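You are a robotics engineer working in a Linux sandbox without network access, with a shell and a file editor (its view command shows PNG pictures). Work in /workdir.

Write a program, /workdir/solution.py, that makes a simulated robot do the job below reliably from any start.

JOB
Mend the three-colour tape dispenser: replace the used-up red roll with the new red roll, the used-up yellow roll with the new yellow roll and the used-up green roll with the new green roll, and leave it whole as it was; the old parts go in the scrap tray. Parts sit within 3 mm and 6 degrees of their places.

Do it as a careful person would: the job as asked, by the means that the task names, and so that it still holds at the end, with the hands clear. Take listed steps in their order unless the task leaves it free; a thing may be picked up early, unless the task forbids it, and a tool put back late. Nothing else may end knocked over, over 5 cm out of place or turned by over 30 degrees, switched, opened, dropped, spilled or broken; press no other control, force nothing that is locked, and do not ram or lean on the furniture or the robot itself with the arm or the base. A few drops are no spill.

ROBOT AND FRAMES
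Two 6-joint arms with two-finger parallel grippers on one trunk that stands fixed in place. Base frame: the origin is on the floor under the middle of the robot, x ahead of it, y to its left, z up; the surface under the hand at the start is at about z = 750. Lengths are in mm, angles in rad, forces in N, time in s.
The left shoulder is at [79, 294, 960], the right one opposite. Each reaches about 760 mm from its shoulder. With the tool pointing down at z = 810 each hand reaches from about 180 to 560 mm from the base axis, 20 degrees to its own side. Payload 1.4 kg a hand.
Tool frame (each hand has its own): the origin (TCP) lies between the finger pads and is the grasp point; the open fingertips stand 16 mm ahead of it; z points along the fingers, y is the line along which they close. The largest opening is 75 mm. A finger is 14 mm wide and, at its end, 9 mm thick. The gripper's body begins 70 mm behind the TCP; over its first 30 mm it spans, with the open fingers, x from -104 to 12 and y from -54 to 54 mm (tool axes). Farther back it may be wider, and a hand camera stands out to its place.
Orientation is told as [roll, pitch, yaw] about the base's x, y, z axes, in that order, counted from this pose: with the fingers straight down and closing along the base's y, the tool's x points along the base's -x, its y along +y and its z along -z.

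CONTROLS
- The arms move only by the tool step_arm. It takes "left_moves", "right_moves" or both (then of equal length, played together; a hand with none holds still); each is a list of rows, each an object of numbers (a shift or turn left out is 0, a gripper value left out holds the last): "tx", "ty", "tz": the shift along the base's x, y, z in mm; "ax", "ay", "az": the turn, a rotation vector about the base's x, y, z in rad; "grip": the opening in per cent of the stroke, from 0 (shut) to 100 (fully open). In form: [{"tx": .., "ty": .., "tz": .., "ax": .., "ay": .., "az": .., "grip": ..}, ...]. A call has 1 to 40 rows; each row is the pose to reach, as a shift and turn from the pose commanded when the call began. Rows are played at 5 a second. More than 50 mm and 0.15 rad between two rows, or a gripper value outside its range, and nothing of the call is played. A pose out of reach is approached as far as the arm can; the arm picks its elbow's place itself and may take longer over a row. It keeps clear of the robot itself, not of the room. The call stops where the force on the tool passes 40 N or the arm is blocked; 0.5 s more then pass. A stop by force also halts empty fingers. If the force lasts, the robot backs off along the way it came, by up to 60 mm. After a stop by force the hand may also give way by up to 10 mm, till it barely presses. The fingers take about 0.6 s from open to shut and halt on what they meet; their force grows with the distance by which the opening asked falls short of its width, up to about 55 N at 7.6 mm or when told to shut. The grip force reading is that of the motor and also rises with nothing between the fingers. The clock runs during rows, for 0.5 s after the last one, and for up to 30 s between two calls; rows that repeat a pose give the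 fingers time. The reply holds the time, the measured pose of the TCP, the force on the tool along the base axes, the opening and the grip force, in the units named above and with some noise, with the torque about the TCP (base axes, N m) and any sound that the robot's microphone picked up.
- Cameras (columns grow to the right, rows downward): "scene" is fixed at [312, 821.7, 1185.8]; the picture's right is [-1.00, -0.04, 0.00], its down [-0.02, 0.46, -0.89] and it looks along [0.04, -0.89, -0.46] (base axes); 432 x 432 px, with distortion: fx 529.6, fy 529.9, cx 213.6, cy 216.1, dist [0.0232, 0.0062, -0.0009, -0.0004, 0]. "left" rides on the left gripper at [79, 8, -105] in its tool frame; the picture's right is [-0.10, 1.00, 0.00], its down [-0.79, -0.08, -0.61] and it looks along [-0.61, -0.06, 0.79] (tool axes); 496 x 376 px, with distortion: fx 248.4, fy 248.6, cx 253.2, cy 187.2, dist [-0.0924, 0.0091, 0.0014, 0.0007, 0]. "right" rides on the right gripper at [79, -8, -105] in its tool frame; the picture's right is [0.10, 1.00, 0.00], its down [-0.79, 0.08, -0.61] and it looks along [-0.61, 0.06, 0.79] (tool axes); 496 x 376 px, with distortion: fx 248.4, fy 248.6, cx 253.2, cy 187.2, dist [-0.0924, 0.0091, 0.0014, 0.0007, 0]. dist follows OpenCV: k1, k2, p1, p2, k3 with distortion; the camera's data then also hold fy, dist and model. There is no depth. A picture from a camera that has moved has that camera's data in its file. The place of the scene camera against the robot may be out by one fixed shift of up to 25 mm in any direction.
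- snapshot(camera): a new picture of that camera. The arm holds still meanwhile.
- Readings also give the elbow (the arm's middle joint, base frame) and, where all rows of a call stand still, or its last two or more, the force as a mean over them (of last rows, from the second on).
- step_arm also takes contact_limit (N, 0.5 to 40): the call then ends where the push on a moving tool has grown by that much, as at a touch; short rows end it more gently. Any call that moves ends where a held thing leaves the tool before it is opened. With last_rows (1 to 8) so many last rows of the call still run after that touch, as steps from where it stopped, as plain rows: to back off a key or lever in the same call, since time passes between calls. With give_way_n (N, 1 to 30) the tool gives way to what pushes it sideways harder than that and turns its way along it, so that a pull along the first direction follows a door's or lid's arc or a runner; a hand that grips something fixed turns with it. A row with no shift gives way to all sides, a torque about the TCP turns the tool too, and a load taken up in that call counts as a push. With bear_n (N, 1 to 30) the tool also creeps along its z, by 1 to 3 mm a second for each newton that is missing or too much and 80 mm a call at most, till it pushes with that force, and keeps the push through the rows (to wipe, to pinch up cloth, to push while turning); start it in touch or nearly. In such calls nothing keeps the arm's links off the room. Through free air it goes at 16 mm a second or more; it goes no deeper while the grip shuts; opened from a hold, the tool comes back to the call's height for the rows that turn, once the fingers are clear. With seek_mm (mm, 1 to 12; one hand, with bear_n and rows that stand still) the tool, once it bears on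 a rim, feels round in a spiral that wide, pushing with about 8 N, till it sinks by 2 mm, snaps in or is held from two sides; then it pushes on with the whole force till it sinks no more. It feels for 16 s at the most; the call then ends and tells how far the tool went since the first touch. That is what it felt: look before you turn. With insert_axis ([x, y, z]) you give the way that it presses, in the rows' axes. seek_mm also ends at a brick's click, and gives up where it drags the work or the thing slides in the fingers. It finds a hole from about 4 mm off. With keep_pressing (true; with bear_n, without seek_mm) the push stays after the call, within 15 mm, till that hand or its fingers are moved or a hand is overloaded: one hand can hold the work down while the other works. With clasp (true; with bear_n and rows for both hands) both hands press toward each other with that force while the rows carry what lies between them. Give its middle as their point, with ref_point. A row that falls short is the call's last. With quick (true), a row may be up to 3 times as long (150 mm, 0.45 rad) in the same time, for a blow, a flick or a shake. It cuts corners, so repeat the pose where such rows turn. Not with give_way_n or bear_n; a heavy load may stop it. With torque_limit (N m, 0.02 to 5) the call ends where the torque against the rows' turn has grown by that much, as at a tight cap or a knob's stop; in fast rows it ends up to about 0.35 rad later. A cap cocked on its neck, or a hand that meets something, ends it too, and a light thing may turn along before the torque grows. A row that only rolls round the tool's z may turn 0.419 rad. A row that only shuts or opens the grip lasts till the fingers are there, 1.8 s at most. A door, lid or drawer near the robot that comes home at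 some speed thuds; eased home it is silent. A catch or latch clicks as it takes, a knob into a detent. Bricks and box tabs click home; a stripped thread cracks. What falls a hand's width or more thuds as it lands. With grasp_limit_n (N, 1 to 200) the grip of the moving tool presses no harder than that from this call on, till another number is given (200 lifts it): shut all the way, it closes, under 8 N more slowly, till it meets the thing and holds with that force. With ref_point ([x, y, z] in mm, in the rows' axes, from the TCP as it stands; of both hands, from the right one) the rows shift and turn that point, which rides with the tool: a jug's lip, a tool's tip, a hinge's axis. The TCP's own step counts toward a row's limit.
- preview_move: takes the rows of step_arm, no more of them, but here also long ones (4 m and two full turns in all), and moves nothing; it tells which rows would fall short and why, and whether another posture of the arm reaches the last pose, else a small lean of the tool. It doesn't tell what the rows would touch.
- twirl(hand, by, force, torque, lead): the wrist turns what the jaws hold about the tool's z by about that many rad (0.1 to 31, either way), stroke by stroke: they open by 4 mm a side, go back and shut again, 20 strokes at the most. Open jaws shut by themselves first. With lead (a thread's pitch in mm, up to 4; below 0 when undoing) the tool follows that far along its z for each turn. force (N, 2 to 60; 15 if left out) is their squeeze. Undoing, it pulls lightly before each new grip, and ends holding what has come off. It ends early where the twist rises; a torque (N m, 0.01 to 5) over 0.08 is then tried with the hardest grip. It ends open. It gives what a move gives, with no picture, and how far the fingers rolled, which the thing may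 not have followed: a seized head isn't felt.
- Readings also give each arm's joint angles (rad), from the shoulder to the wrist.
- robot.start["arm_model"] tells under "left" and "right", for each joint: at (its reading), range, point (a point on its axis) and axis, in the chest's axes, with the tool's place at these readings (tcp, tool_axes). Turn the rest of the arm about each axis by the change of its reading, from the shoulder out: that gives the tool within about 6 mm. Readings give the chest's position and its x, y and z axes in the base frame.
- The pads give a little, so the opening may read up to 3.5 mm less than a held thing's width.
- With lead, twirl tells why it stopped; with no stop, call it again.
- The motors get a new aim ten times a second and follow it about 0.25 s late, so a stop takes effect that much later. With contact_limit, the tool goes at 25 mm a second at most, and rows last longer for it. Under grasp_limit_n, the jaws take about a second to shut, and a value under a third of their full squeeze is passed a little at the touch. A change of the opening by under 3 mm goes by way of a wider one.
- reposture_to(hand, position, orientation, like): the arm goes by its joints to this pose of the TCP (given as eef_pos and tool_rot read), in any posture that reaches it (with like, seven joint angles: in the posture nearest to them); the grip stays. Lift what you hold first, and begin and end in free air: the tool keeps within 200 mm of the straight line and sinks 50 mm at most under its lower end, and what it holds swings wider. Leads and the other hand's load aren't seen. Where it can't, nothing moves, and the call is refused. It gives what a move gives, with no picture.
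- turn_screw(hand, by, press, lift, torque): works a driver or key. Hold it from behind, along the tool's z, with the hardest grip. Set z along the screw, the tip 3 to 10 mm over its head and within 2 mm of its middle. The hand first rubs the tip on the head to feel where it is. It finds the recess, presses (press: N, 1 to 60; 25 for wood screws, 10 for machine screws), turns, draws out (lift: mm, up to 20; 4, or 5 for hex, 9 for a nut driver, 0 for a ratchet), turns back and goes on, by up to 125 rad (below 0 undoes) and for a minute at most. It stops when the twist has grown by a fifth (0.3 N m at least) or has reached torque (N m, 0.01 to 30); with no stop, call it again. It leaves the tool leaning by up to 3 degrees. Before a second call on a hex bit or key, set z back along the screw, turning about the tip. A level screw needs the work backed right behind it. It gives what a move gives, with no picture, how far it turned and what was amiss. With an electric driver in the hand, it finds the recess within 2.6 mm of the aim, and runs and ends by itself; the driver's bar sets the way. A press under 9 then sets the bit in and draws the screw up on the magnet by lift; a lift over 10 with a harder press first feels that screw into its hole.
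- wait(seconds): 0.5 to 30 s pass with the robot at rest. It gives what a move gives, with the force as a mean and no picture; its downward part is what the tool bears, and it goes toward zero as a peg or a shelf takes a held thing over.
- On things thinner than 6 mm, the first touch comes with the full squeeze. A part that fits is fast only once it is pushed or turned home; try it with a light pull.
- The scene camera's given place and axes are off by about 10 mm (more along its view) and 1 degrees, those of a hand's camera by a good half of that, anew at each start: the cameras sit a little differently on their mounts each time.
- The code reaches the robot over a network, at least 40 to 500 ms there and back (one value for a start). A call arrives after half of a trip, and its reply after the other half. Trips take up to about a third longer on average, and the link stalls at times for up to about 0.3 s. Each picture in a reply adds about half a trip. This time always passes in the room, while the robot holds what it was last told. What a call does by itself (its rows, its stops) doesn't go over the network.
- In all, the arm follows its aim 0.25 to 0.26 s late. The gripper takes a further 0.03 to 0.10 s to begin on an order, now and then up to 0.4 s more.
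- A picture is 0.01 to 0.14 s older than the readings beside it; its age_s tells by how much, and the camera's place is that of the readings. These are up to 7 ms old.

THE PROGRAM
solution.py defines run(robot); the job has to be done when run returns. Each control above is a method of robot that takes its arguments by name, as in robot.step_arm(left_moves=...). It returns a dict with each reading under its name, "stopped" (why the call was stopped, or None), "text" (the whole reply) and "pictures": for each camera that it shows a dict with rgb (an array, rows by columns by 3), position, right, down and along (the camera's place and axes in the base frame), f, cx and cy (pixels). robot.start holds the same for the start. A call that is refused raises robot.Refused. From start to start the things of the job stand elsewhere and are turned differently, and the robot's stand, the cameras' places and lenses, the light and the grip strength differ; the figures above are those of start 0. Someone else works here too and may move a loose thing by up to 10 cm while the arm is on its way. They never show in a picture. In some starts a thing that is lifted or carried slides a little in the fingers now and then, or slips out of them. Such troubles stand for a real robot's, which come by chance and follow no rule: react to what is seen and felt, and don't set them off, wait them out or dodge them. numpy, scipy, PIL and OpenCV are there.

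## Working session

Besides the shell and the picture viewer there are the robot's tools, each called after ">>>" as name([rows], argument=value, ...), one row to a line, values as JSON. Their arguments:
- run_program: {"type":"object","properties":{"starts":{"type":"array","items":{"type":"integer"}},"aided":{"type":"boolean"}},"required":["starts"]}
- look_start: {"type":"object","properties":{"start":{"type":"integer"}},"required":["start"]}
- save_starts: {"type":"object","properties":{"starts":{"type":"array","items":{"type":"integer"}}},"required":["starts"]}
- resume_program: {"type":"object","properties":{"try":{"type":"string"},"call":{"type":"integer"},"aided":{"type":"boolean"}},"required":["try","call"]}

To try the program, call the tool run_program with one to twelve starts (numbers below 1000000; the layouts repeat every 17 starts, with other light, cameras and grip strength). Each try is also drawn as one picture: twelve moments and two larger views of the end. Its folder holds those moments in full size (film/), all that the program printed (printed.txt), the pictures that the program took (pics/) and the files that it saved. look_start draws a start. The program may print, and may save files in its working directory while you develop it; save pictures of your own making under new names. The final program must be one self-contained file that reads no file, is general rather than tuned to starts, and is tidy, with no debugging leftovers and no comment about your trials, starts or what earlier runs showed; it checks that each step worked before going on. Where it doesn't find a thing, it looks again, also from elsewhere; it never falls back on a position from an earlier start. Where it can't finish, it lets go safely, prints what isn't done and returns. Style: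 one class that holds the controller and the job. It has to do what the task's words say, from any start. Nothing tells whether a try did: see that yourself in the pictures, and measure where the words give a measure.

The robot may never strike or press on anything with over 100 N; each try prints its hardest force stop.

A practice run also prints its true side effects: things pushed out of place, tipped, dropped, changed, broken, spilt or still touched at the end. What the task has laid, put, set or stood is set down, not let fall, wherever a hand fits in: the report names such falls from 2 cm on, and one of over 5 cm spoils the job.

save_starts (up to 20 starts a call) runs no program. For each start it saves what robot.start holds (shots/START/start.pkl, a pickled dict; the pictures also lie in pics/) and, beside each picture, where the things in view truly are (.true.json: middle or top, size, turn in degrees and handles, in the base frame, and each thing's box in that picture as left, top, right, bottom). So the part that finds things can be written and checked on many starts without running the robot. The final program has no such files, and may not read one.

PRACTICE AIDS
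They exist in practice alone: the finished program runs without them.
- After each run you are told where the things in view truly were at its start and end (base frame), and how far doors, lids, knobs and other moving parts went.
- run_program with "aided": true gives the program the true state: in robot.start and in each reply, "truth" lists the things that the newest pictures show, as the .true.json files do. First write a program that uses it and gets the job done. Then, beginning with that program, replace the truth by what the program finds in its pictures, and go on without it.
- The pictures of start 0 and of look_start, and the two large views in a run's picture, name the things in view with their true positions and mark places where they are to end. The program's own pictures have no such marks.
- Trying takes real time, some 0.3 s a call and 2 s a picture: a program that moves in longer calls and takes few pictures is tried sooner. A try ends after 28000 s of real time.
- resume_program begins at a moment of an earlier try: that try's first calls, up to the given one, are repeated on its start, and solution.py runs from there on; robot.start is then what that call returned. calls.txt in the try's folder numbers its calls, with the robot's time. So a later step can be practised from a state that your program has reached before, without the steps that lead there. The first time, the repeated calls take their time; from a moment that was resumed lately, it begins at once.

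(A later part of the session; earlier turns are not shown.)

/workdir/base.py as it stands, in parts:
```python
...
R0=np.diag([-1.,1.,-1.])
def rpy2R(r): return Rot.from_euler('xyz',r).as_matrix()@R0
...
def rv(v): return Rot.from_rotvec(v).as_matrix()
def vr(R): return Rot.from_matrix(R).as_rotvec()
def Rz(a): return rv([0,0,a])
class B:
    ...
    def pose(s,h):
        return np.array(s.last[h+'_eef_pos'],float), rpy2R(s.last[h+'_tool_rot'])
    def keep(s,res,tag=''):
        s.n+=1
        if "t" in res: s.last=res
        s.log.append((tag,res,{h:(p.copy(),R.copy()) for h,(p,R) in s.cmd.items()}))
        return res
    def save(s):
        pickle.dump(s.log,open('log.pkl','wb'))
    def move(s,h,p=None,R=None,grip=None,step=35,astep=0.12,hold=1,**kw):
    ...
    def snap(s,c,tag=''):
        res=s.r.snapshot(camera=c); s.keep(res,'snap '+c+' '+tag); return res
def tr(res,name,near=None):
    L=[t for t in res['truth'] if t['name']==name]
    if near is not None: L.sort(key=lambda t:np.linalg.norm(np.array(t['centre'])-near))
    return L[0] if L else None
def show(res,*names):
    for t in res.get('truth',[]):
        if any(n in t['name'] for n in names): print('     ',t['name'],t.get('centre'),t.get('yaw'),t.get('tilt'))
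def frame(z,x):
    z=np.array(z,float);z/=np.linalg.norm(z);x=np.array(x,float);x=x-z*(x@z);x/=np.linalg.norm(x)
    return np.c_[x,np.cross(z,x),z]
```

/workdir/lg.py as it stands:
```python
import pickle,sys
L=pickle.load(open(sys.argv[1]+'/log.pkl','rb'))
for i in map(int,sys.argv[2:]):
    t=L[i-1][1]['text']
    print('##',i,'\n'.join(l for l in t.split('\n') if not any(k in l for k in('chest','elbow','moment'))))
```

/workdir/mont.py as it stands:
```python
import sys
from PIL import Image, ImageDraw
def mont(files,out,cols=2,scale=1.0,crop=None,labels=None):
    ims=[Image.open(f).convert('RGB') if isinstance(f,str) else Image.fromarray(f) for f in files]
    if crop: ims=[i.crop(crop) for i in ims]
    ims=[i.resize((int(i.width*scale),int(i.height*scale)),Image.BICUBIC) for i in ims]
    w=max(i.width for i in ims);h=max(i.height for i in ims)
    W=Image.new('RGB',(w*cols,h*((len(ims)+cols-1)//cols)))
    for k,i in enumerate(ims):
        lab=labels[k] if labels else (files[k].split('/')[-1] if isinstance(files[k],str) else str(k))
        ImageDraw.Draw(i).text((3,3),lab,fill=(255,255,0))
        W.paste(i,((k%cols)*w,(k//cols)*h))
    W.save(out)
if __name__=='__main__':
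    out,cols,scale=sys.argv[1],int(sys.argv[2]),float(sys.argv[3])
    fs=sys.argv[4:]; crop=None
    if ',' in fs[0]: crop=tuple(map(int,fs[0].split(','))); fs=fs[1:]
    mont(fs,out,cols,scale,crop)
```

View /workdir/v/m.png

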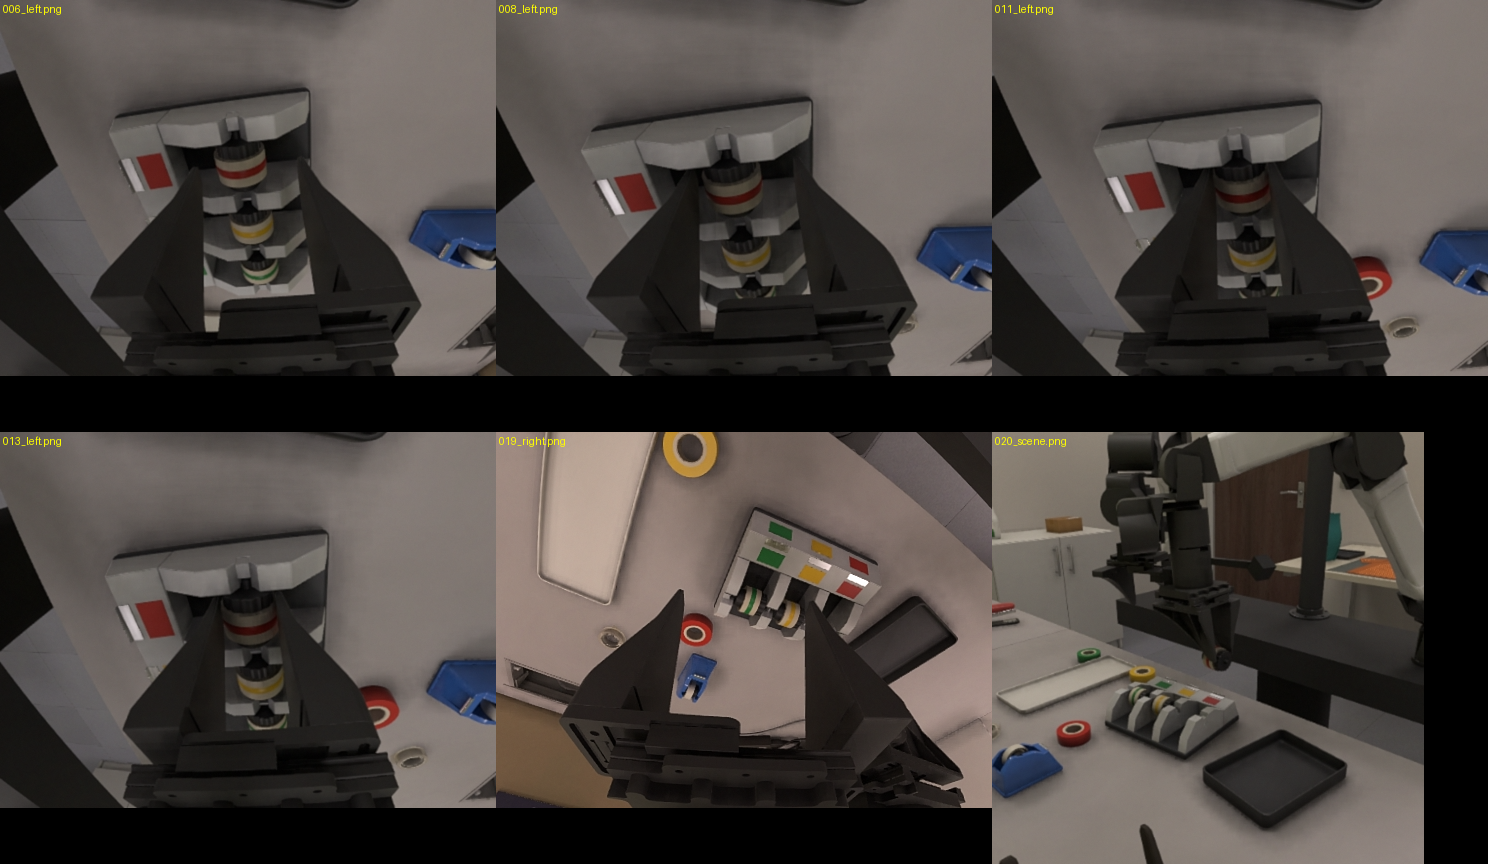

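```bash
cd /workdir; cat >> base.py <<'E'
class Arm:
    def __init__(s,model,chest):
        k=[i for i,a in enumerate(model['axis']) if np.linalg.norm(a)>.5]; s.k=k
        s.q0=np.array(model['at'])[k]; s.rng=np.array(model['range'])[k]
        s.pt=np.array(model['point'])[k]+chest; s.ax=np.array(model['axis'])[k]; s.ax/=np.linalg.norm(s.ax,axis=1)[:,None]
        s.p0=np.array(model['tcp'])+chest; U,_,V=np.linalg.svd(np.array(model['tool_axes']).T); s.R0=U@V
    def fk(s,q,full=False):
        R=np.eye(3);t=np.zeros(3);P=[];A=[]
        for i in range(6):
            P.append(R@s.pt[i]+t);A.append(R@s.ax[i])
            Q=cv2.Rodrigues(s.ax[i]*(q[i]-s.q0[i]))[0]
            t=R@(s.pt[i]-Q@s.pt[i])+t;R=R@Q
        if full: return R@s.p0+t,R@s.R0,np.array(P),np.array(A)
        return R@s.p0+t,R@s.R0
    def ik(s,p,R,q,it=40):
        q=np.array(q,float)
        for _ in range(it):
            a,Q,P,A=s.fk(q,True)
            e=np.r_[(p-a)/200,vr(R@Q.T)]
            n=np.linalg.norm(e)
            if n<1e-4: break
            J=np.r_[np.cross(A,a-P).T/200,A.T]
            d=J.T@np.linalg.solve(J@J.T+1e-3*min(1,n*10)*np.eye(6),e)
            q=np.clip(q+d*min(1,.4/np.abs(d).max()),s.rng[:,0],s.rng[:,1])
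        m=np.minimum(q-s.rng[:,0],s.rng[:,1]-q).min()
        return q,(m if n<2e-3 else -n)
def _binit(s):
    c=np.array(s.last['chest position'])
    am=s.last.get('arm_model') or pickle.load(open('/workdir/shots/0/start.pkl','rb'))['arm_model']
    s.arm={h:Arm(am[h],np.array([0,0,960.])) for h in('left','right')}
B.kin=_binit
def _q(s,h): return np.array(s.last[h+'_joint angles'])[s.arm[h].k]
B.q=_q
def _jmove(s,h,p,R,grip=None,seed=None,hold=1,**kw):
    A=s.arm[h]; p0,Ra=s.cmd[h]; p=np.array(p,float)
    q0,_=A.ik(p0,Ra,s.q(h)); q1,m=A.ik(p,R,q0 if seed is None else seed,100)
    if m<=0:
        q1,m=A.ik(p,R,[0.3,.6,1.2,.5,1.57,0],100)
    if m<=0: print('NO IK',h,p,q1,m); return None
    for n in range(1,39):
        ps=[A.fk(q0+(q1-q0)*k/n) for k in range(n+1)]
        if all(np.linalg.norm(a[0]-b[0])<42 and np.linalg.norm(vr(a[1]@b[1].T))<.135 for a,b in zip(ps,ps[1:])): break
    rows=[]
    for a,Q in ps[1:]+[ps[-1]]*hold:
        row=dict(zip(('tx','ty','tz','ax','ay','az'),map(float,[*(a-p0),*vr(Q@Ra.T)])))
        if grip is not None: row['grip']=float(grip)
        rows.append(row)
    res=s.r.step_arm(**{h+'_moves':rows},**kw); s.cmd[h]=(p,R); s.keep(res,'jmove')
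    a,Q=s.pose(h)
    print(f"[{s.n}] t{res['t']} {h} J cmd{p} q{q1} err{a-p} rot err{np.degrees(vr(Q@R.T))} F{res[h+'_force']} w{res[h+'_gripper_width']} stop={res['stopped']}",[l for l in res['text'].split('\n') if 'out of reach' in l])
    return res
B.jmove=_jmove
E
python3 - <<'E'
from base import *
L=pickle.load(open('runs/003_start8/log.pkl','rb'))
am=pickle.load(open('shots/8/start.pkl','rb'))['arm_model']
for h in('left','right'):
  A=Arm(am[h],np.array([0,0,960.]))
  for tag,r,c in L[::3]:
    if 't' in r:
        p,R=A.fk(np.array(r[h+'_joint angles'])[A.k])
        print(h,p-r[h+'_eef_pos'],np.degrees(vr(R@rpy2R(r[h+'_tool_rot']).T)))
E
cat > solution.py <<'E'
import sys,os
sys.path.insert(0,'/workdir')
from base import *
def run(robot):
    b=B(robot); b.kin()
    try:
        b.jmove('left',[400,150,930],frame([1,-.3,0],[0,0,1]))
        show(b.snap('left'),'used-up red','spindle')
        b.jmove('right',[330,-50,930],frame([0,1,0],[0,0,1]))
        b.snap('right')
        b.jmove('right',[300,-250,980],R0)
        b.jmove('left',[400,100,950],frame([0,-1,0],[0,0,-1]))
        show(b.snap('left'),'used-up red','spindle'); b.snap('scene')
        b.keep(robot.wait(seconds=5))
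        show(b.snap('left'),'used-up red','spindle')
        b.jmove('right',[400,-30,950],frame([0,1,0],[0,0,1]))
        b.snap('right')
    finally: b.save()
E
```

```text
left [-0.4   0.28  0.02] [ 0.02  0.14 -0.06]
left [-0.07  0.14  0.12] [-0.08  0.05  0.11]
left [0.18 0.08 0.23] [-0.04 -0.03 -0.  ]
left [ 0.23 -0.23  0.1 ] [-0.04 -0.09 -0.03]
left [-0.1  -0.    0.17] [-0.1 -0.1  0.1]
right [0.12 0.12 0.02] [ 0.02 -0.05 -0.  ]
right [0.32 0.12 0.12] [ 0.02 -0.05 -0.  ]
right [-0.06  0.14 -0.3 ] [ 0.    0.06 -0.  ]
right [0.19 0.   0.26] [-0.02  0.    0.  ]
right [0.09 0.1  0.16] [-0.02  0.    0.  ]
```

>>> resume_program(try="003_start8", call=14, aided=true)

```text
start 8: the program ran to its end; ended at 35 s after 9 calls; force stops 0; side effects: tp core0 broken; tp core0 is still touched; picture: runs/004_start8/film.png
truly, at the start (base frame, mm): three-colour tape dispenser middle [368.0, -16.0, 778.0], turned -83.0 degrees; ribbed spindle middle [385.0, 41.0, 795.0], turned -88.0 degrees; ribbed spindle middle [391.0, -13.0, 795.0], turned -88.0 degrees; ribbed spindle middle [397.0, -67.0, 795.0], turned -88.0 degrees; red roll middle [509.0, -103.0, 759.0], turned 161.0 degrees; yellow roll middle [281.0, -198.0, 759.0], turned -76.0 degrees; green roll middle [294.0, -375.0, 759.0], turned -82.0 degrees; used-up red roll middle [385.0, 41.0, 795.0], turned 97.0 degrees; used-up yellow roll middle [391.0, -13.0, 795.0], turned 97.0 degrees; used-up green roll middle [397.0, -67.0, 795.0], turned 97.0 degrees; scrap top [381.0, 207.0, 754.0], turned -98.0 degrees; scrap tray middle [381.0, 207.0, 762.0], turned -98.0 degrees; supply tray middle [395.0, -290.0, 756.0], turned -90.0 degrees; empty tape core middle [622.0, -67.0, 787.0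], turned 100.0 degrees; tape spindle middle [622.0, -63.0, 787.0], turned 90.0 degrees; tape dispenser middle [612.0, -63.0, 776.0], turned -90.0 degrees
truly, at the end (base frame, mm): three-colour tape dispenser middle [368.0, -15.0, 778.0], turned -84.0 degrees; ribbed spindle middle [456.0, 59.0, 769.0], turned -81.0 degrees; ribbed spindle middle [391.0, -13.0, 795.0], turned 6.0 degrees; ribbed spindle middle [397.0, -67.0, 795.0], turned 6.0 degrees; red roll middle [509.0, -103.0, 759.0], turned 161.0 degrees; yellow roll middle [281.0, -198.0, 759.0], turned -76.0 degrees; green roll middle [294.0, -375.0, 759.0], turned -82.0 degrees; used-up red roll middle [416.0, 77.0, 952.0], turned -95.0 degrees; used-up yellow roll middle [391.0, -13.0, 795.0], turned 9.0 degrees; used-up green roll middle [397.0, -67.0, 795.0], turned 8.0 degrees; scrap top [381.0, 207.0, 754.0], turned -98.0 degrees; scrap tray middle [381.0, 207.0, 762.0], turned -98.0 degrees; supply tray middle [395.0, -290.0, 756.0], turned -90.0 degrees; tape spindle middle [622.0, -63.0, 787.0], turned 90.0 degrees; empty tape core middle [622.0, -67.0, 787.0], turned 100.0 degrees; tape dispenser middle [612.0, -63.0, 776.0], turned -90.0 degrees
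NO IK left [400. 150. 930.] [ 1.58  1.79  3.05 -1.54  3.01 -2.06] -1.4139894365285084
      ribbed spindle [383.0, 99.0, 910.0] -178.0 89
      ribbed spindle [391.0, -13.0, 795.0] 6.0 90
      ribbed spindle [397.0, -67.0, 795.0] 6.0 90
      used-up red roll [383.0, 97.0, 911.0] -178.0 89
      tape spindle [622.0, -63.0, 787.0] 90.0 90
NO IK right [330. -50. 930.] [ 0.28  0.92  2.53 -1.54  0.23  2.06] -0.8513593743284082
[3] t21.6 right J cmd[ 300. -250.  980.] q[0.17 0.06 1.76 1.32 1.57 0.17] err[ 0.1 -0.6  0.4] rot err[-0.06  0.4  -0.11] F[0.8, 0.6, 0.1] w74.9 stop=None []
[4] t26.7 left J cmd[400. 100. 950.] q[ 0.1   0.41  2.37 -1.21  0.1  -0.  ] err[ 0.8  0.7 -1. ] rot err[0.02 0.27 0.79] F[1.3, 0.6, 0.6] w25.2 stop=None []
      ribbed spindle [456.0, 59.0, 769.0] -81.0 0
      ribbed spindle [391.0, -13.0, 795.0] 6.0 90
      ribbed spindle [397.0, -67.0, 795.0] 6.0 90
      used-up red roll [416.0, 77.0, 952.0] -95.0 4
      tape spindle [622.0, -63.0, 787.0] 90.0 90
      ribbed spindle [456.0, 59.0, 769.0] -81.0 0
      ribbed spindle [391.0, -13.0, 795.0] 6.0 90
      ribbed spindle [397.0, -67.0, 795.0] 6.0 90
      used-up red roll [416.0, 77.0, 952.0] -95.0 4
      tape spindle [622.0, -63.0, 787.0] 90.0 90
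NO IK right [400. -30. 950.] [ 0.28  0.87  2.21 -1.5   0.28  2.06] -1.0973042714762278
```

```bash
cd /workdir; ls runs/004_start8/pics; python3 lg.py runs/004_start8 4;  python3 mont.py v/m.png 3 1 $(ls runs/004_start8/pics/*.png | tail -5)
```

```text
019_left.json
019_left.png
020_right.json
020_right.png
024_left.json
024_left.png
025_scene.json
025_scene.png
028_left.json
028_left.png
029_right.json
029_right.png
## 4 t: 26.7
left_eef_pos: [400.8, 100.7, 949.0]
left_tool_rot: [-1.503, -1.566, -0.054]
left_force: [1.3, 0.6, 0.6]
left_gripper_width: 25.2
left_gripper_force: 50.8
left_joint angles: [0.098, 0.408, 0.0, 2.379, -1.215, 0.112, 0.002]
right_eef_pos: [300.0, -250.7, 980.4]
right_tool_rot: [-0.001, 0.007, -0.002]
right_force: [1.0, 1.3, 0.8]
right_gripper_width: 74.9
right_gripper_force: 0.0
right_joint angles: [0.171, 0.066, 0.0, 1.758, 1.325, 1.571, 0.173]
left joints allow a turn about the tool's z of: [1.92, -2.094]
heard: crack
```

View /workdir/v/m.png

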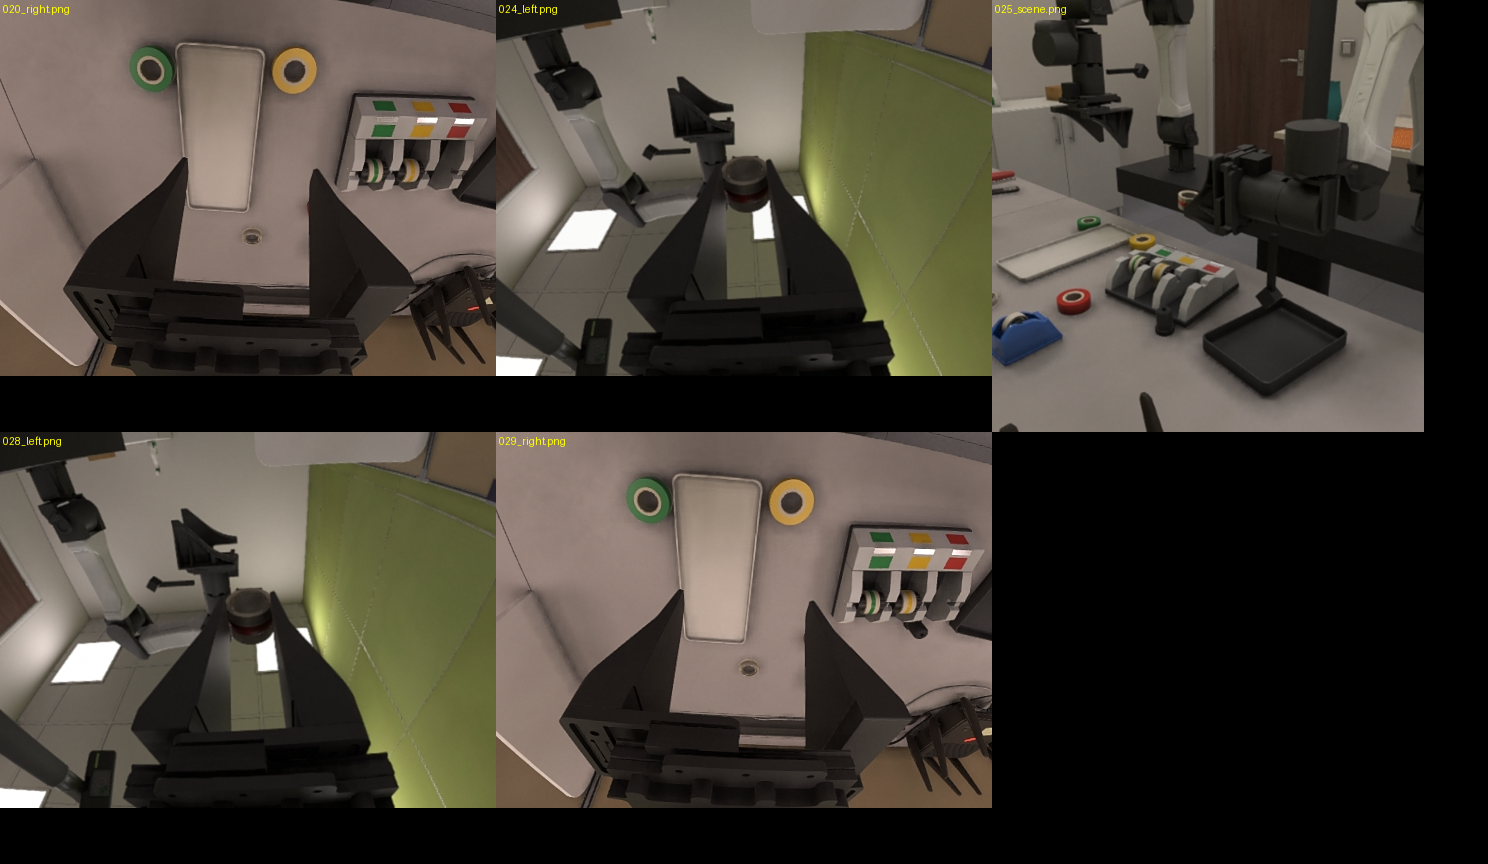

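```bash
cd /workdir; cat > zoom.py <<'E'
import sys
from PIL import Image
import numpy as np
def g(f,c,s,gain=1.5,gam=.6):
    a=np.array(Image.open(f).convert('RGB').crop(c).resize((int((c[2]-c[0])*s),int((c[3]-c[1])*s)),Image.BICUBIC))/255.
    return Image.fromarray((np.clip(a*gain,0,1)**gam*255).astype('uint8'))
def zoom(items,out='v/m.png',cols=4):
    ims=[g(*i) for i in items]
    w=max(i.width for i in ims);h=max(i.height for i in ims);cols=min(cols,len(ims))
    W=Image.new('RGB',(w*cols,h*((len(ims)+cols-1)//cols)))
    for k,i in enumerate(ims): W.paste(i,((k%cols)*w,(k//cols)*h))
    W.save(out)
E
python3 -c "
from zoom import *
d='runs/004_start8/pics/'
zoom([(d+'025_scene.png',(150,290,200,345),8),(d+'029_right.png',(395,170,445,225),8),(d+'024_left.png',(210,145,290,225),5)])
import pickle
L=pickle.load(open('runs/004_start8/log.pkl','rb'))
print([t for t in L[-1][1]['truth'] if 'ribbed' in t['name'] or 'up red' in t['name']])
"
```

```text
[{'name': 'ribbed spindle', 'centre': [456.0, 59.0, 769.0], 'size': [30.0, 30.0, 49.0], 'yaw': -81.0, 'tilt': 0, 'foot_top_z': [744.0, 793.0]}, {'name': 'ribbed spindle', 'centre': [391.0, -13.0, 795.0], 'size': [30.0, 30.0, 49.0], 'yaw': 6.0, 'tilt': 90, 'foot_top_z': [780.0, 810.0]}, {'name': 'ribbed spindle', 'centre': [397.0, -67.0, 795.0], 'size': [30.0, 30.0, 49.0], 'yaw': 6.0, 'tilt': 90, 'foot_top_z': [780.0, 810.0]}, {'name': 'used-up red roll', 'centre': [416.0, 77.0, 952.0], 'size': [34.0, 34.0, 19.0], 'yaw': -95.0, 'tilt': 4, 'foot_top_z': [941.0, 963.0]}]
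```

View /workdir/v/m.png

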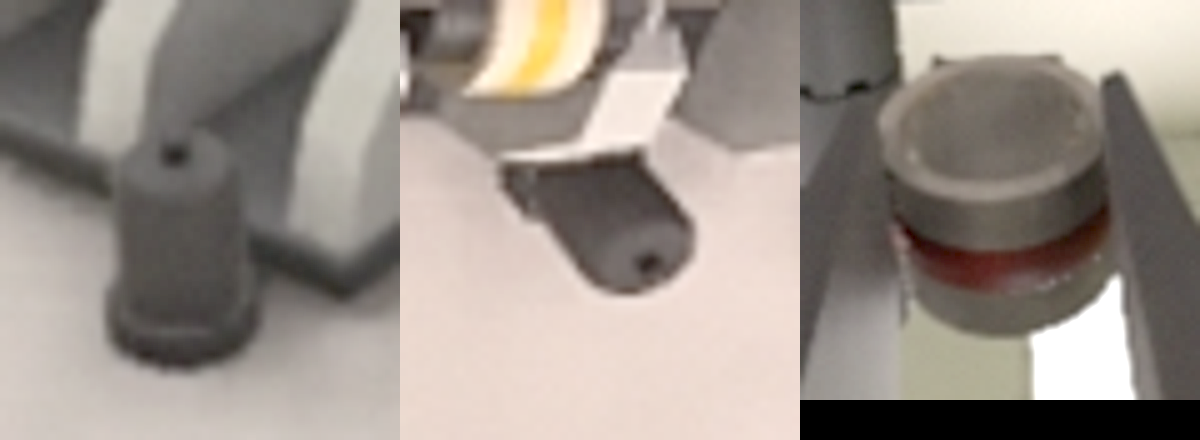

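```bash
cd /workdir; cat >> base.py <<'E'
def tool(psi,lean=0,side=0):
    """yaw psi, lean toward the camera side, side tilt about the horizontal x direction (deg)"""
    return Rz(np.radians(psi))@R0@rv([np.radians(side),0,0])@rv([0,-np.radians(lean),0])
E
python3 - <<'E'
from base import *
print(tool(0,30)); print(tool(90,30,20))
E
cat > solution.py <<'E'
import sys,os
sys.path.insert(0,'/workdir')
from base import *
def run(robot):
    b=B(robot); b.kin()
    try:
        c=np.array(tr(robot.start,'used-up yellow roll')['centre'])
        u=tr(robot.start,'three-colour tape dispenser')['yaw']+180
        b.jmove('left',[300,330,980],R0)
        for psi,lean,side,off in [(0,0,0,(0,0,110)),(0,0,0,(30,0,60)),(0,20,0,(0,0,70)),(0,-15,0,(70,0,90)),(-40,0,0,(20,-20,80)),(-80,0,0,(0,-30,80)),
                                  (45,10,0,(20,20,80)),(u,0,0,(-20,40,80)),(u,25,0,(-20,20,70)),(u,25,20,(-20,20,70)),(u,25,-20,(-20,20,70)),(u,35,0,(-20,-60,60)),(u+35,0,0,(-50,30,80))]:
            if b.jmove('right',c+off,tool(psi,lean,side)): b.snap('right')
        b.jmove('right',[330,-160,900],R0)
        for g in(100,70,45,20,0):
            b.move('right',grip=g,hold=3); b.snap('right')
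        b.jmove('right',[400,-60,900],tool(0),grip=60)
        b.jmove('left',[420,100,930],tool(-90,45)); b.snap('left')
        b.jmove('left',[420,60,900],tool(-90,45)); b.snap('left')
        b.jmove('right',[400,-60,900],tool(60)); b.snap('left')
        b.jmove('right',[400,-60,900],tool(90,30)); b.snap('left'); b.snap('right'); b.snap('scene')
    finally: b.save()
E
```

```text
[[-0.87  0.    0.5 ]
 [ 0.    1.    0.  ]
 [-0.5   0.   -0.87]]
[[ 0.17 -0.94  0.3 ]
 [-0.87  0.    0.5 ]
 [-0.47 -0.34 -0.81]]
```

>>> run_program(starts=[8,4], aided=true)

```text
start 8: the program ran to its end; ended at 68 s after 47 calls; force stops 0; side effects: none; picture: runs/005_start8/film.png
truly, at the start (base frame, mm): three-colour tape dispenser middle [368.0, -16.0, 778.0], turned -83.0 degrees; ribbed spindle middle [385.0, 41.0, 795.0], turned -88.0 degrees; ribbed spindle middle [391.0, -13.0, 795.0], turned -88.0 degrees; ribbed spindle middle [397.0, -67.0, 795.0], turned -88.0 degrees; red roll middle [509.0, -103.0, 759.0], turned 161.0 degrees; yellow roll middle [281.0, -198.0, 759.0], turned -76.0 degrees; green roll middle [294.0, -375.0, 759.0], turned -82.0 degrees; used-up red roll middle [385.0, 41.0, 795.0], turned 97.0 degrees; used-up yellow roll middle [391.0, -13.0, 795.0], turned 97.0 degrees; used-up green roll middle [397.0, -67.0, 795.0], turned 97.0 degrees; scrap top [381.0, 207.0, 754.0], turned -98.0 degrees; scrap tray middle [381.0, 207.0, 762.0], turned -98.0 degrees; supply tray middle [395.0, -290.0, 756.0], turned -90.0 degrees; empty tape core middle [622.0, -67.0, 787.0], turned 100.0 degrees; tape spindle middle [622.0, -63.0, 787.0], turned 90.0 degrees; tape dispenser middle [612.0, -63.0, 776.0], turned -90.0 degrees
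truly, at the end (base frame, mm): three-colour tape dispenser middle [368.0, -16.0, 778.0], turned -83.0 degrees; ribbed spindle middle [385.0, 41.0, 795.0], turned -88.0 degrees; ribbed spindle middle [391.0, -13.0, 795.0], turned -88.0 degrees; ribbed spindle middle [397.0, -67.0, 795.0], turned -88.0 degrees; red roll middle [509.0, -103.0, 759.0], turned 161.0 degrees; yellow roll middle [281.0, -198.0, 759.0], turned -76.0 degrees; green roll middle [294.0, -375.0, 759.0], turned -82.0 degrees; used-up red roll middle [385.0, 41.0, 795.0], turned 97.0 degrees; used-up yellow roll middle [391.0, -13.0, 795.0], turned 97.0 degrees; used-up green roll middle [397.0, -67.0, 795.0], turned 97.0 degrees; scrap top [381.0, 207.0, 754.0], turned -98.0 degrees; scrap tray middle [381.0, 207.0, 762.0], turned -98.0 degrees; tape spindle middle [622.0, -63.0, 787.0], turned 90.0 degrees; empty tape core middle [622.0, -67.0, 787.0], turned 100.0 degrees; tape dispenser middle [612.0, -63.0, 776.0], turned -90.0 degrees; supply tray middle [395.0, -290.0, 756.0], turned -90.0 degrees
truly, parts that move: front right aerial turns from 0 (shut) to -75 (open) degrees: -16.2 at the start, -16.2 to -16.2 on the way, -16.2 at the end; tape end slides from 0 (shut) to 90 (open) mm: 0 at the start, 0 to 0 on the way, 0 at the end
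  1.57 -0.81] err[0.7 0.3 0.3] rot err[ 0.31 -0.19 -0.51] F[2.2, 2.4, 0.9] w74.9 stop=None []
[16] t24.7 right J cmd[371.   7. 865.] q[ 0.72  0.56  1.56  0.76  1.21 -0.92] err[-0.6 -0.1 -2.1] rot err[-0.38  0.11 -0.33] F[3.3, 3.0, 0.0] w74.9 stop=None []
[18] t26.9 right J cmd[371.   7. 865.] q[ 0.81  0.36  1.95  0.3   1.44 -0.93] err[ 0.6 -0.1 -1.8] rot err[-0.09  0.24 -0.18] F[1.3, 0.8, -0.2] w74.9 stop=None []
[20] t29.9 right J cmd[371.   7. 865.] q[ 0.65  0.87  1.06  1.27  1.02 -0.98] err[-0.2 -0.1  0.7] rot err[-0.26 -0.25  0.07] F[-4.7, -3.4, -0.4] w74.9 stop=None []
[22] t32.1 right J cmd[371. -73. 855.] q[ 0.49  0.38  1.91  0.61  1.01 -1.14] err[ 0.4  0.2 -1.2] rot err[-0.34  0.05 -0.33] F[1.7, 0.5, -0.3] w74.9 stop=None []
[24] t35.2 right J cmd[341.  17. 875.] q[ 0.95  0.67  1.35  1.12  1.57 -1.36] err[ 0.2 -0.5  1.1] rot err[ 0.24 -0.09 -0.39] F[-1.3, -1.3, -0.3] w74.9 stop=None []
[26] t40.5 right J cmd[ 330. -160.  900.] q[0.42 0.31 1.78 1.05 1.57 0.42] err[ 0.4  0.7 -1.3] rot err[-0.4   0.29  0.17] F[1.0, 1.6, 0.2] w74.9 stop=None []
[27] t42.1 right cmd[ 330. -160.  900.] err[ 0.4  0.7 -1.3] rot err[-0.4   0.4   0.17] F[0.2, 0.7, -0.4] w74.9 gf0.0 stop=None
[29] t44.5 right cmd[ 330. -160.  900.] err[-0.4  0.1 -1.2] rot err[-0.29  0.17  0.12] F[0.9, 1.0, -0.3] w53.1 gf0.2 stop=None
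[31] t47.0 right cmd[ 330. -160.  900.] err[-0.2  0.3 -1.2] rot err[-0.29  0.11  0.11] F[0.8, 0.5, -0.9] w34.1 gf0.0 stop=None
[33] t49.4 right cmd[ 330. -160.  900.] err[-0.7  0.2 -1.1] rot err[-0.29  0.29  0.12] F[-0.2, -0.3, -0.8] w15.1 gf0.0 stop=None
[35] t51.9 right cmd[ 330. -160.  900.] err[-0.1  0.2 -1.1] rot err[-0.29  0.11  0.11] F[-0.2, 0.9, -0.1] w0.1 gf39.4 stop=None
[37] t54.3 right J cmd[400. -60. 900.] q[0.56 0.75 1.1  1.28 1.57 0.56] err[-0.2 -1.1  0.4] rot err[ 0.23 -0.4  -0.06] F[-2.2, -1.6, -0.7] w45.1 stop=None []
[38] t58.2 left J cmd[420. 100. 930.] q[ 0.31  0.35  1.69  0.81  0.83 -1.15] err[0.  0.6 0.6] rot err[0.19 0.29 0.34] F[-1.2, 0.2, 0.2] w75.2 stop=None []
[40] t60.2 left J cmd[420.  60. 900.] q[ 0.4   0.42  1.73  0.62  0.86 -1.03] err[0.4 0.7 3.7] rot err[-0.44 -0.36 -0.05] F[-0.7, 0.1, 0.5] w75.2 stop=None []
[42] t63.4 right J cmd[400. -60. 900.] q[ 0.66  0.77  1.07  1.3   1.57 -0.39] err[ 0.4 -1.1  0.5] rot err[ 0.01 -0.21 -0.47] F[-4.4, -3.7, -1.5] w45.1 stop=None []
[44] t66.3 right J cmd[400. -60. 900.] q[ 0.52  0.42  1.65  0.79  1.12 -0.99] err[-1.1  0.6 -2.5] rot err[-0.38  0.1  -0.39] F[0.5, 1.7, -0.3] w45.1 stop=None []

start 4: the program ran to its end; ended at 45 s after 35 calls; force stops 0; side effects: none; picture: runs/005_start4/film.png
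truly, at the start (base frame, mm): three-colour tape dispenser middle [434.0, 32.0, 778.0], turned -83.0 degrees; ribbed spindle middle [450.0, 88.0, 795.0], turned -87.0 degrees; ribbed spindle middle [457.0, 35.0, 795.0], turned -87.0 degrees; ribbed spindle middle [464.0, -19.0, 795.0], turned -87.0 degrees; red roll middle [499.0, -121.0, 759.0], turned -4.0 degrees; yellow roll middle [331.0, -157.0, 759.0], turned -103.0 degrees; green roll middle [377.0, -328.0, 759.0], turned -12.0 degrees; used-up red roll middle [450.0, 88.0, 795.0], turned 98.0 degrees; used-up yellow roll middle [457.0, 35.0, 795.0], turned 98.0 degrees; used-up green roll middle [464.0, -19.0, 795.0], turned 98.0 degrees; scrap top [367.0, 261.0, 754.0], turned -108.0 degrees; supply tray middle [395.0, -240.0, 756.0], turned -90.0 degrees; scrap tray middle [367.0, 261.0, 762.0], turned -108.0 degrees; clear tape roll middle [601.0, -172.0, 756.0], turned -90.0 degrees; empty tape core middle [622.0, -17.0, 787.0], turned 100.0 degrees; tape spindle middle [622.0, -13.0, 787.0], turned 90.0 degrees
truly, at the end (base frame, mm): three-colour tape dispenser middle [434.0, 32.0, 778.0], turned -83.0 degrees; ribbed spindle middle [450.0, 88.0, 795.0], turned -87.0 degrees; ribbed spindle middle [457.0, 35.0, 795.0], turned -87.0 degrees; ribbed spindle middle [464.0, -19.0, 795.0], turned -87.0 degrees; red roll middle [499.0, -121.0, 759.0], turned -4.0 degrees; yellow roll middle [331.0, -157.0, 759.0], turned -103.0 degrees; green roll middle [377.0, -328.0, 759.0], turned -12.0 degrees; used-up red roll middle [450.0, 88.0, 795.0], turned 98.0 degrees; used-up yellow roll middle [457.0, 35.0, 795.0], turned 98.0 degrees; used-up green roll middle [464.0, -19.0, 795.0], turned 98.0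 degrees; scrap top [367.0, 261.0, 754.0], turned -108.0 degrees; supply tray middle [395.0, -240.0, 756.0], turned -90.0 degrees; tape spindle middle [622.0, -13.0, 787.0], turned 90.0 degrees; empty tape core middle [622.0, -17.0, 787.0], turned 100.0 degrees; tape dispenser middle [612.0, -13.0, 776.0], turned -90.0 degrees; scrap tray middle [367.0, 261.0, 762.0], turned -108.0 degrees
truly, parts that move: front right aerial turns from 0 (shut) to -75 (open) degrees: -16.2 at the start, -16.2 to -16.2 on the way, -16.2 at the end; tape end slides from 0 (shut) to 90 (open) mm: 0 at the start, 0 to 0 on the way, 0 at the end
K right [477.  55. 875.] [ 0.71  1.09  0.61  1.22  1.56 -0.08] -0.14932472180924544
NO IK right [437.  75. 875.] [ 0.85  1.38  0.03  1.54  1.57 -0.85] -0.16629035105791806
[6] t13.6 right J cmd[437.  55. 865.] q[ 0.71  0.92  0.94  1.02  1.21 -0.94] err[ 0.1 -1.7 -1. ] rot err[-0.29 -0.14 -0.56] F[1.1, 1.1, 0.4] w75.0 stop=None []
[8] t15.2 right J cmd[437.  55. 865.] q[ 0.78  0.64  1.51  0.46  1.42 -0.95] err[ 1.1  0.  -1.9] rot err[ 0.24  0.55 -0.15] F[1.3, 1.0, 0.7] w75.0 stop=None []
NO IK right [437.  55. 865.] [ 0.65  1.37  0.13  1.54  1.02 -0.98] -0.14999576679341511
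[10] t17.3 right J cmd[437. -25. 855.] q[ 0.51  0.66  1.47  0.75  1.01 -1.11] err[-0.9  0.2  1. ] rot err[-0.19 -0.26 -0.05] F[-4.8, -2.4, -0.1] w75.0 stop=None []
[12] t19.7 right J cmd[407.  65. 875.] q[ 0.9   1.15  0.46  1.52  1.57 -1.41] err[2.4 2.1 6.7] rot err[ 1.22 -0.76 -0.17] F[2.1, 2.1, 0.2] w75.0 stop=None []
[14] t24.4 right J cmd[ 330. -160.  900.] q[0.42 0.31 1.78 1.05 1.57 0.42] err[-0.6  1.4 -0.9] rot err[-0.29  0.11  0.29] F[2.2, 1.2, 0.9] w75.0 stop=None []
[15] t25.8 right cmd[ 330. -160.  900.] err[-0.9  1.2 -1.2] rot err[-0.29  0.17  0.29] F[0.9, 0.4, -0.4] w75.0 gf0.1 stop=None
[17] t27.6 right cmd[ 330. -160.  900.] err[-1.2  1.1 -1.3] rot err[-0.29  0.29  0.17] F[-0.7, 0.4, -0.6] w53.0 gf0.1 stop=None
[19] t29.4 right cmd[ 330. -160.  900.] err[-0.8  0.7 -1.1] rot err[-0.11  0.11  0.06] F[-1.1, -0.2, -0.5] w33.8 gf0.1 stop=None
[21] t31.1 right cmd[ 330. -160.  900.] err[-0.9  0.6 -1.1] rot err[-0.11  0.17  0.06] F[-0.3, 0.2, 0.2] w15.1 gf0.1 stop=None
[23] t32.9 right cmd[ 330. -160.  900.] err[-0.9  0.6 -0.5] rot err[-0.11  0.17  0.06] F[-0.8, 0.7, 0.0] w0.0 gf40.3 stop=None
[25] t34.7 right J cmd[400. -60. 900.] q[0.56 0.76 1.1  1.28 1.57 0.56] err[ 0.  -0.4  2.1] rot err[0.   0.11 0.  ] F[-1.0, -1.2, -0.9] w45.2 stop=None []
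[26] t38.4 left J cmd[420. 100. 930.] q[ 0.31  0.35  1.69  0.81  0.83 -1.15] err[0.2 1.2 1.7] rot err[ 0.19 -0.08  0.3 ] F[-1.6, -0.2, -0.5] w75.1 stop=None []
[28] t39.7 left J cmd[420.  60. 900.] q[ 0.4   0.42  1.74  0.62  0.86 -1.03] err[ 1.6 -0.8  3.9] rot err[-0.44 -0.28 -0.24] F[-0.4, -0.1, 0.6] w75.1 stop=None []
[30] t42.3 right J cmd[400. -60. 900.] q[ 0.65  0.77  1.07  1.3   1.57 -0.39] err[ 1.  -2.1  1.2] rot err[ 0.15 -0.09 -0.58] F[-5.7, -4.2, -0.8] w45.2 stop=None []
[32] t44.5 right J cmd[400. -60. 900.] q[ 0.52  0.42  1.65  0.79  1.12 -0.99] err[-1.4  0.9 -1.1] rot err[-0.49  0.35 -0.02] F[1.1, 0.1, 0.7] w45.2 stop=None []
```

```bash
cd /workdir; ls runs/005_start8/pics/*.png | xargs -n1 basename | tr '\n' ' '; python3 - <<'E'
from zoom import *
import glob
fs=sorted(glob.glob('runs/005_start8/pics/*_right.png'))[1:]
zoom([(f,(0,0,496,280),1,1.3,.8) for f in fs[:12]],cols=3)
fs=sorted(glob.glob('runs/005_start8/pics/*.png'))[-6:]
zoom([(f,(0,0,496,376),1,1.6,.7) for f in fs],'v/n.png',cols=3)
E
```

```text
000_left.png 000_right.png 000_scene.png 003_right.png 006_right.png 008_right.png 011_right.png 013_right.png 016_right.png 018_right.png 021_right.png 023_right.png 025_right.png 028_right.png 030_right.png 034_right.png 036_right.png 039_right.png 041_right.png 043_right.png 048_left.png 050_left.png 053_left.png 055_left.png 056_right.png 057_scene.png 
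```

View /workdir/v/m.png

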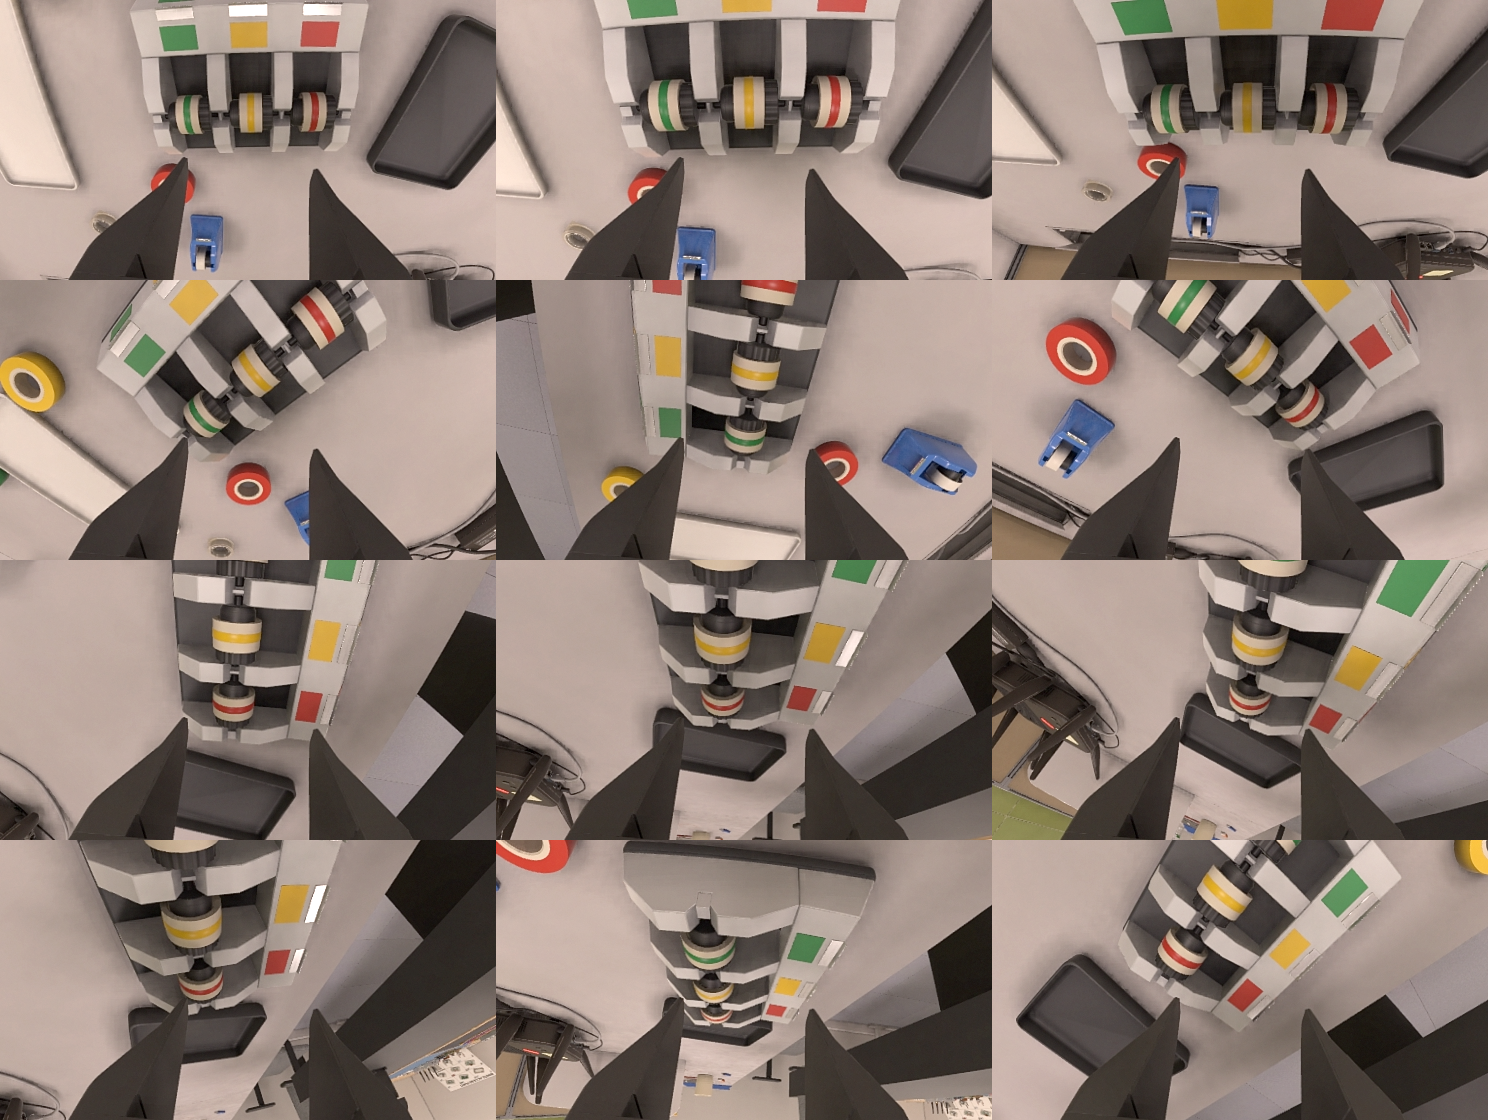

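View /workdir/v/n.png

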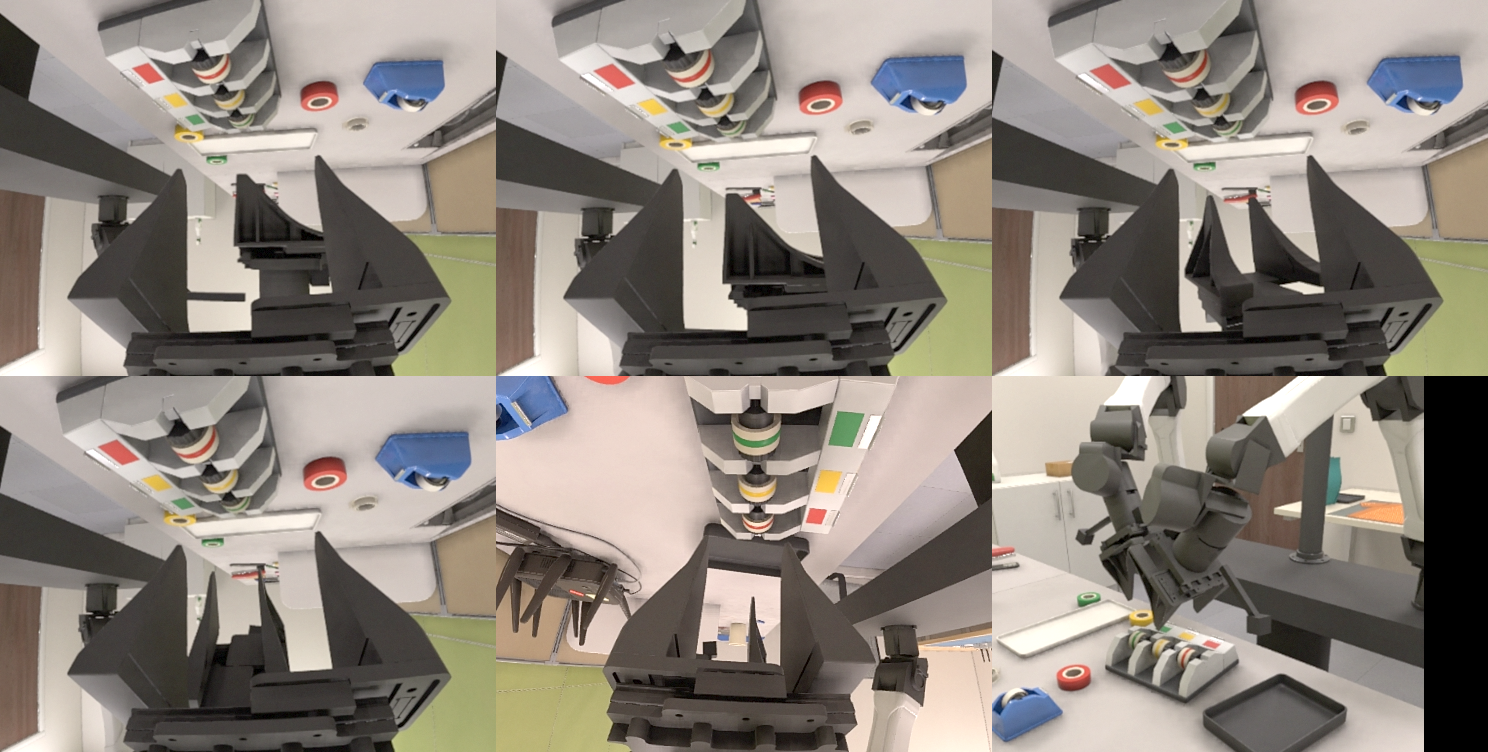

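```bash
cd /workdir; cat >> zoom.py <<'E'
from PIL import ImageDraw
def grid(f,c,s,gain=1.3,gam=.8,step=10):
    im=g(f,c,s,gain,gam); d=ImageDraw.Draw(im)
    for x in range((c[0]//step+1)*step,c[2],step):
        X=(x-c[0]+.5)*s; d.line([X,0,X,6],fill=(0,255,255)); 
        if x%(2*step)==0: d.text((X-8,7),str(x),fill=(0,0,255))
        for y in range((c[1]//step+1)*step,c[3],step):
            Y=(y-c[1]+.5)*s; d.point([X,Y],fill=(0,255,255)); d.point([X+1,Y],fill=(0,0,255))
    for y in range((c[1]//step+1)*step,c[3],step):
        Y=(y-c[1]+.5)*s; d.line([0,Y,6,Y],fill=(0,255,255)); d.text((8,Y-5),str(y),fill=(0,0,255))
    return im
E
python3 - <<'E'
from zoom import *
d='runs/005_start8/pics/'
a=grid(d+'028_right.png',(110,0,400,150),5); b=grid(d+'003_right.png',(110,0,400,160),5)
W=Image.new('RGB',(1450,1550));W.paste(a,(0,0));W.paste(b,(0,750));W.save('v/m.png')
E
```

```text
(no output)
```

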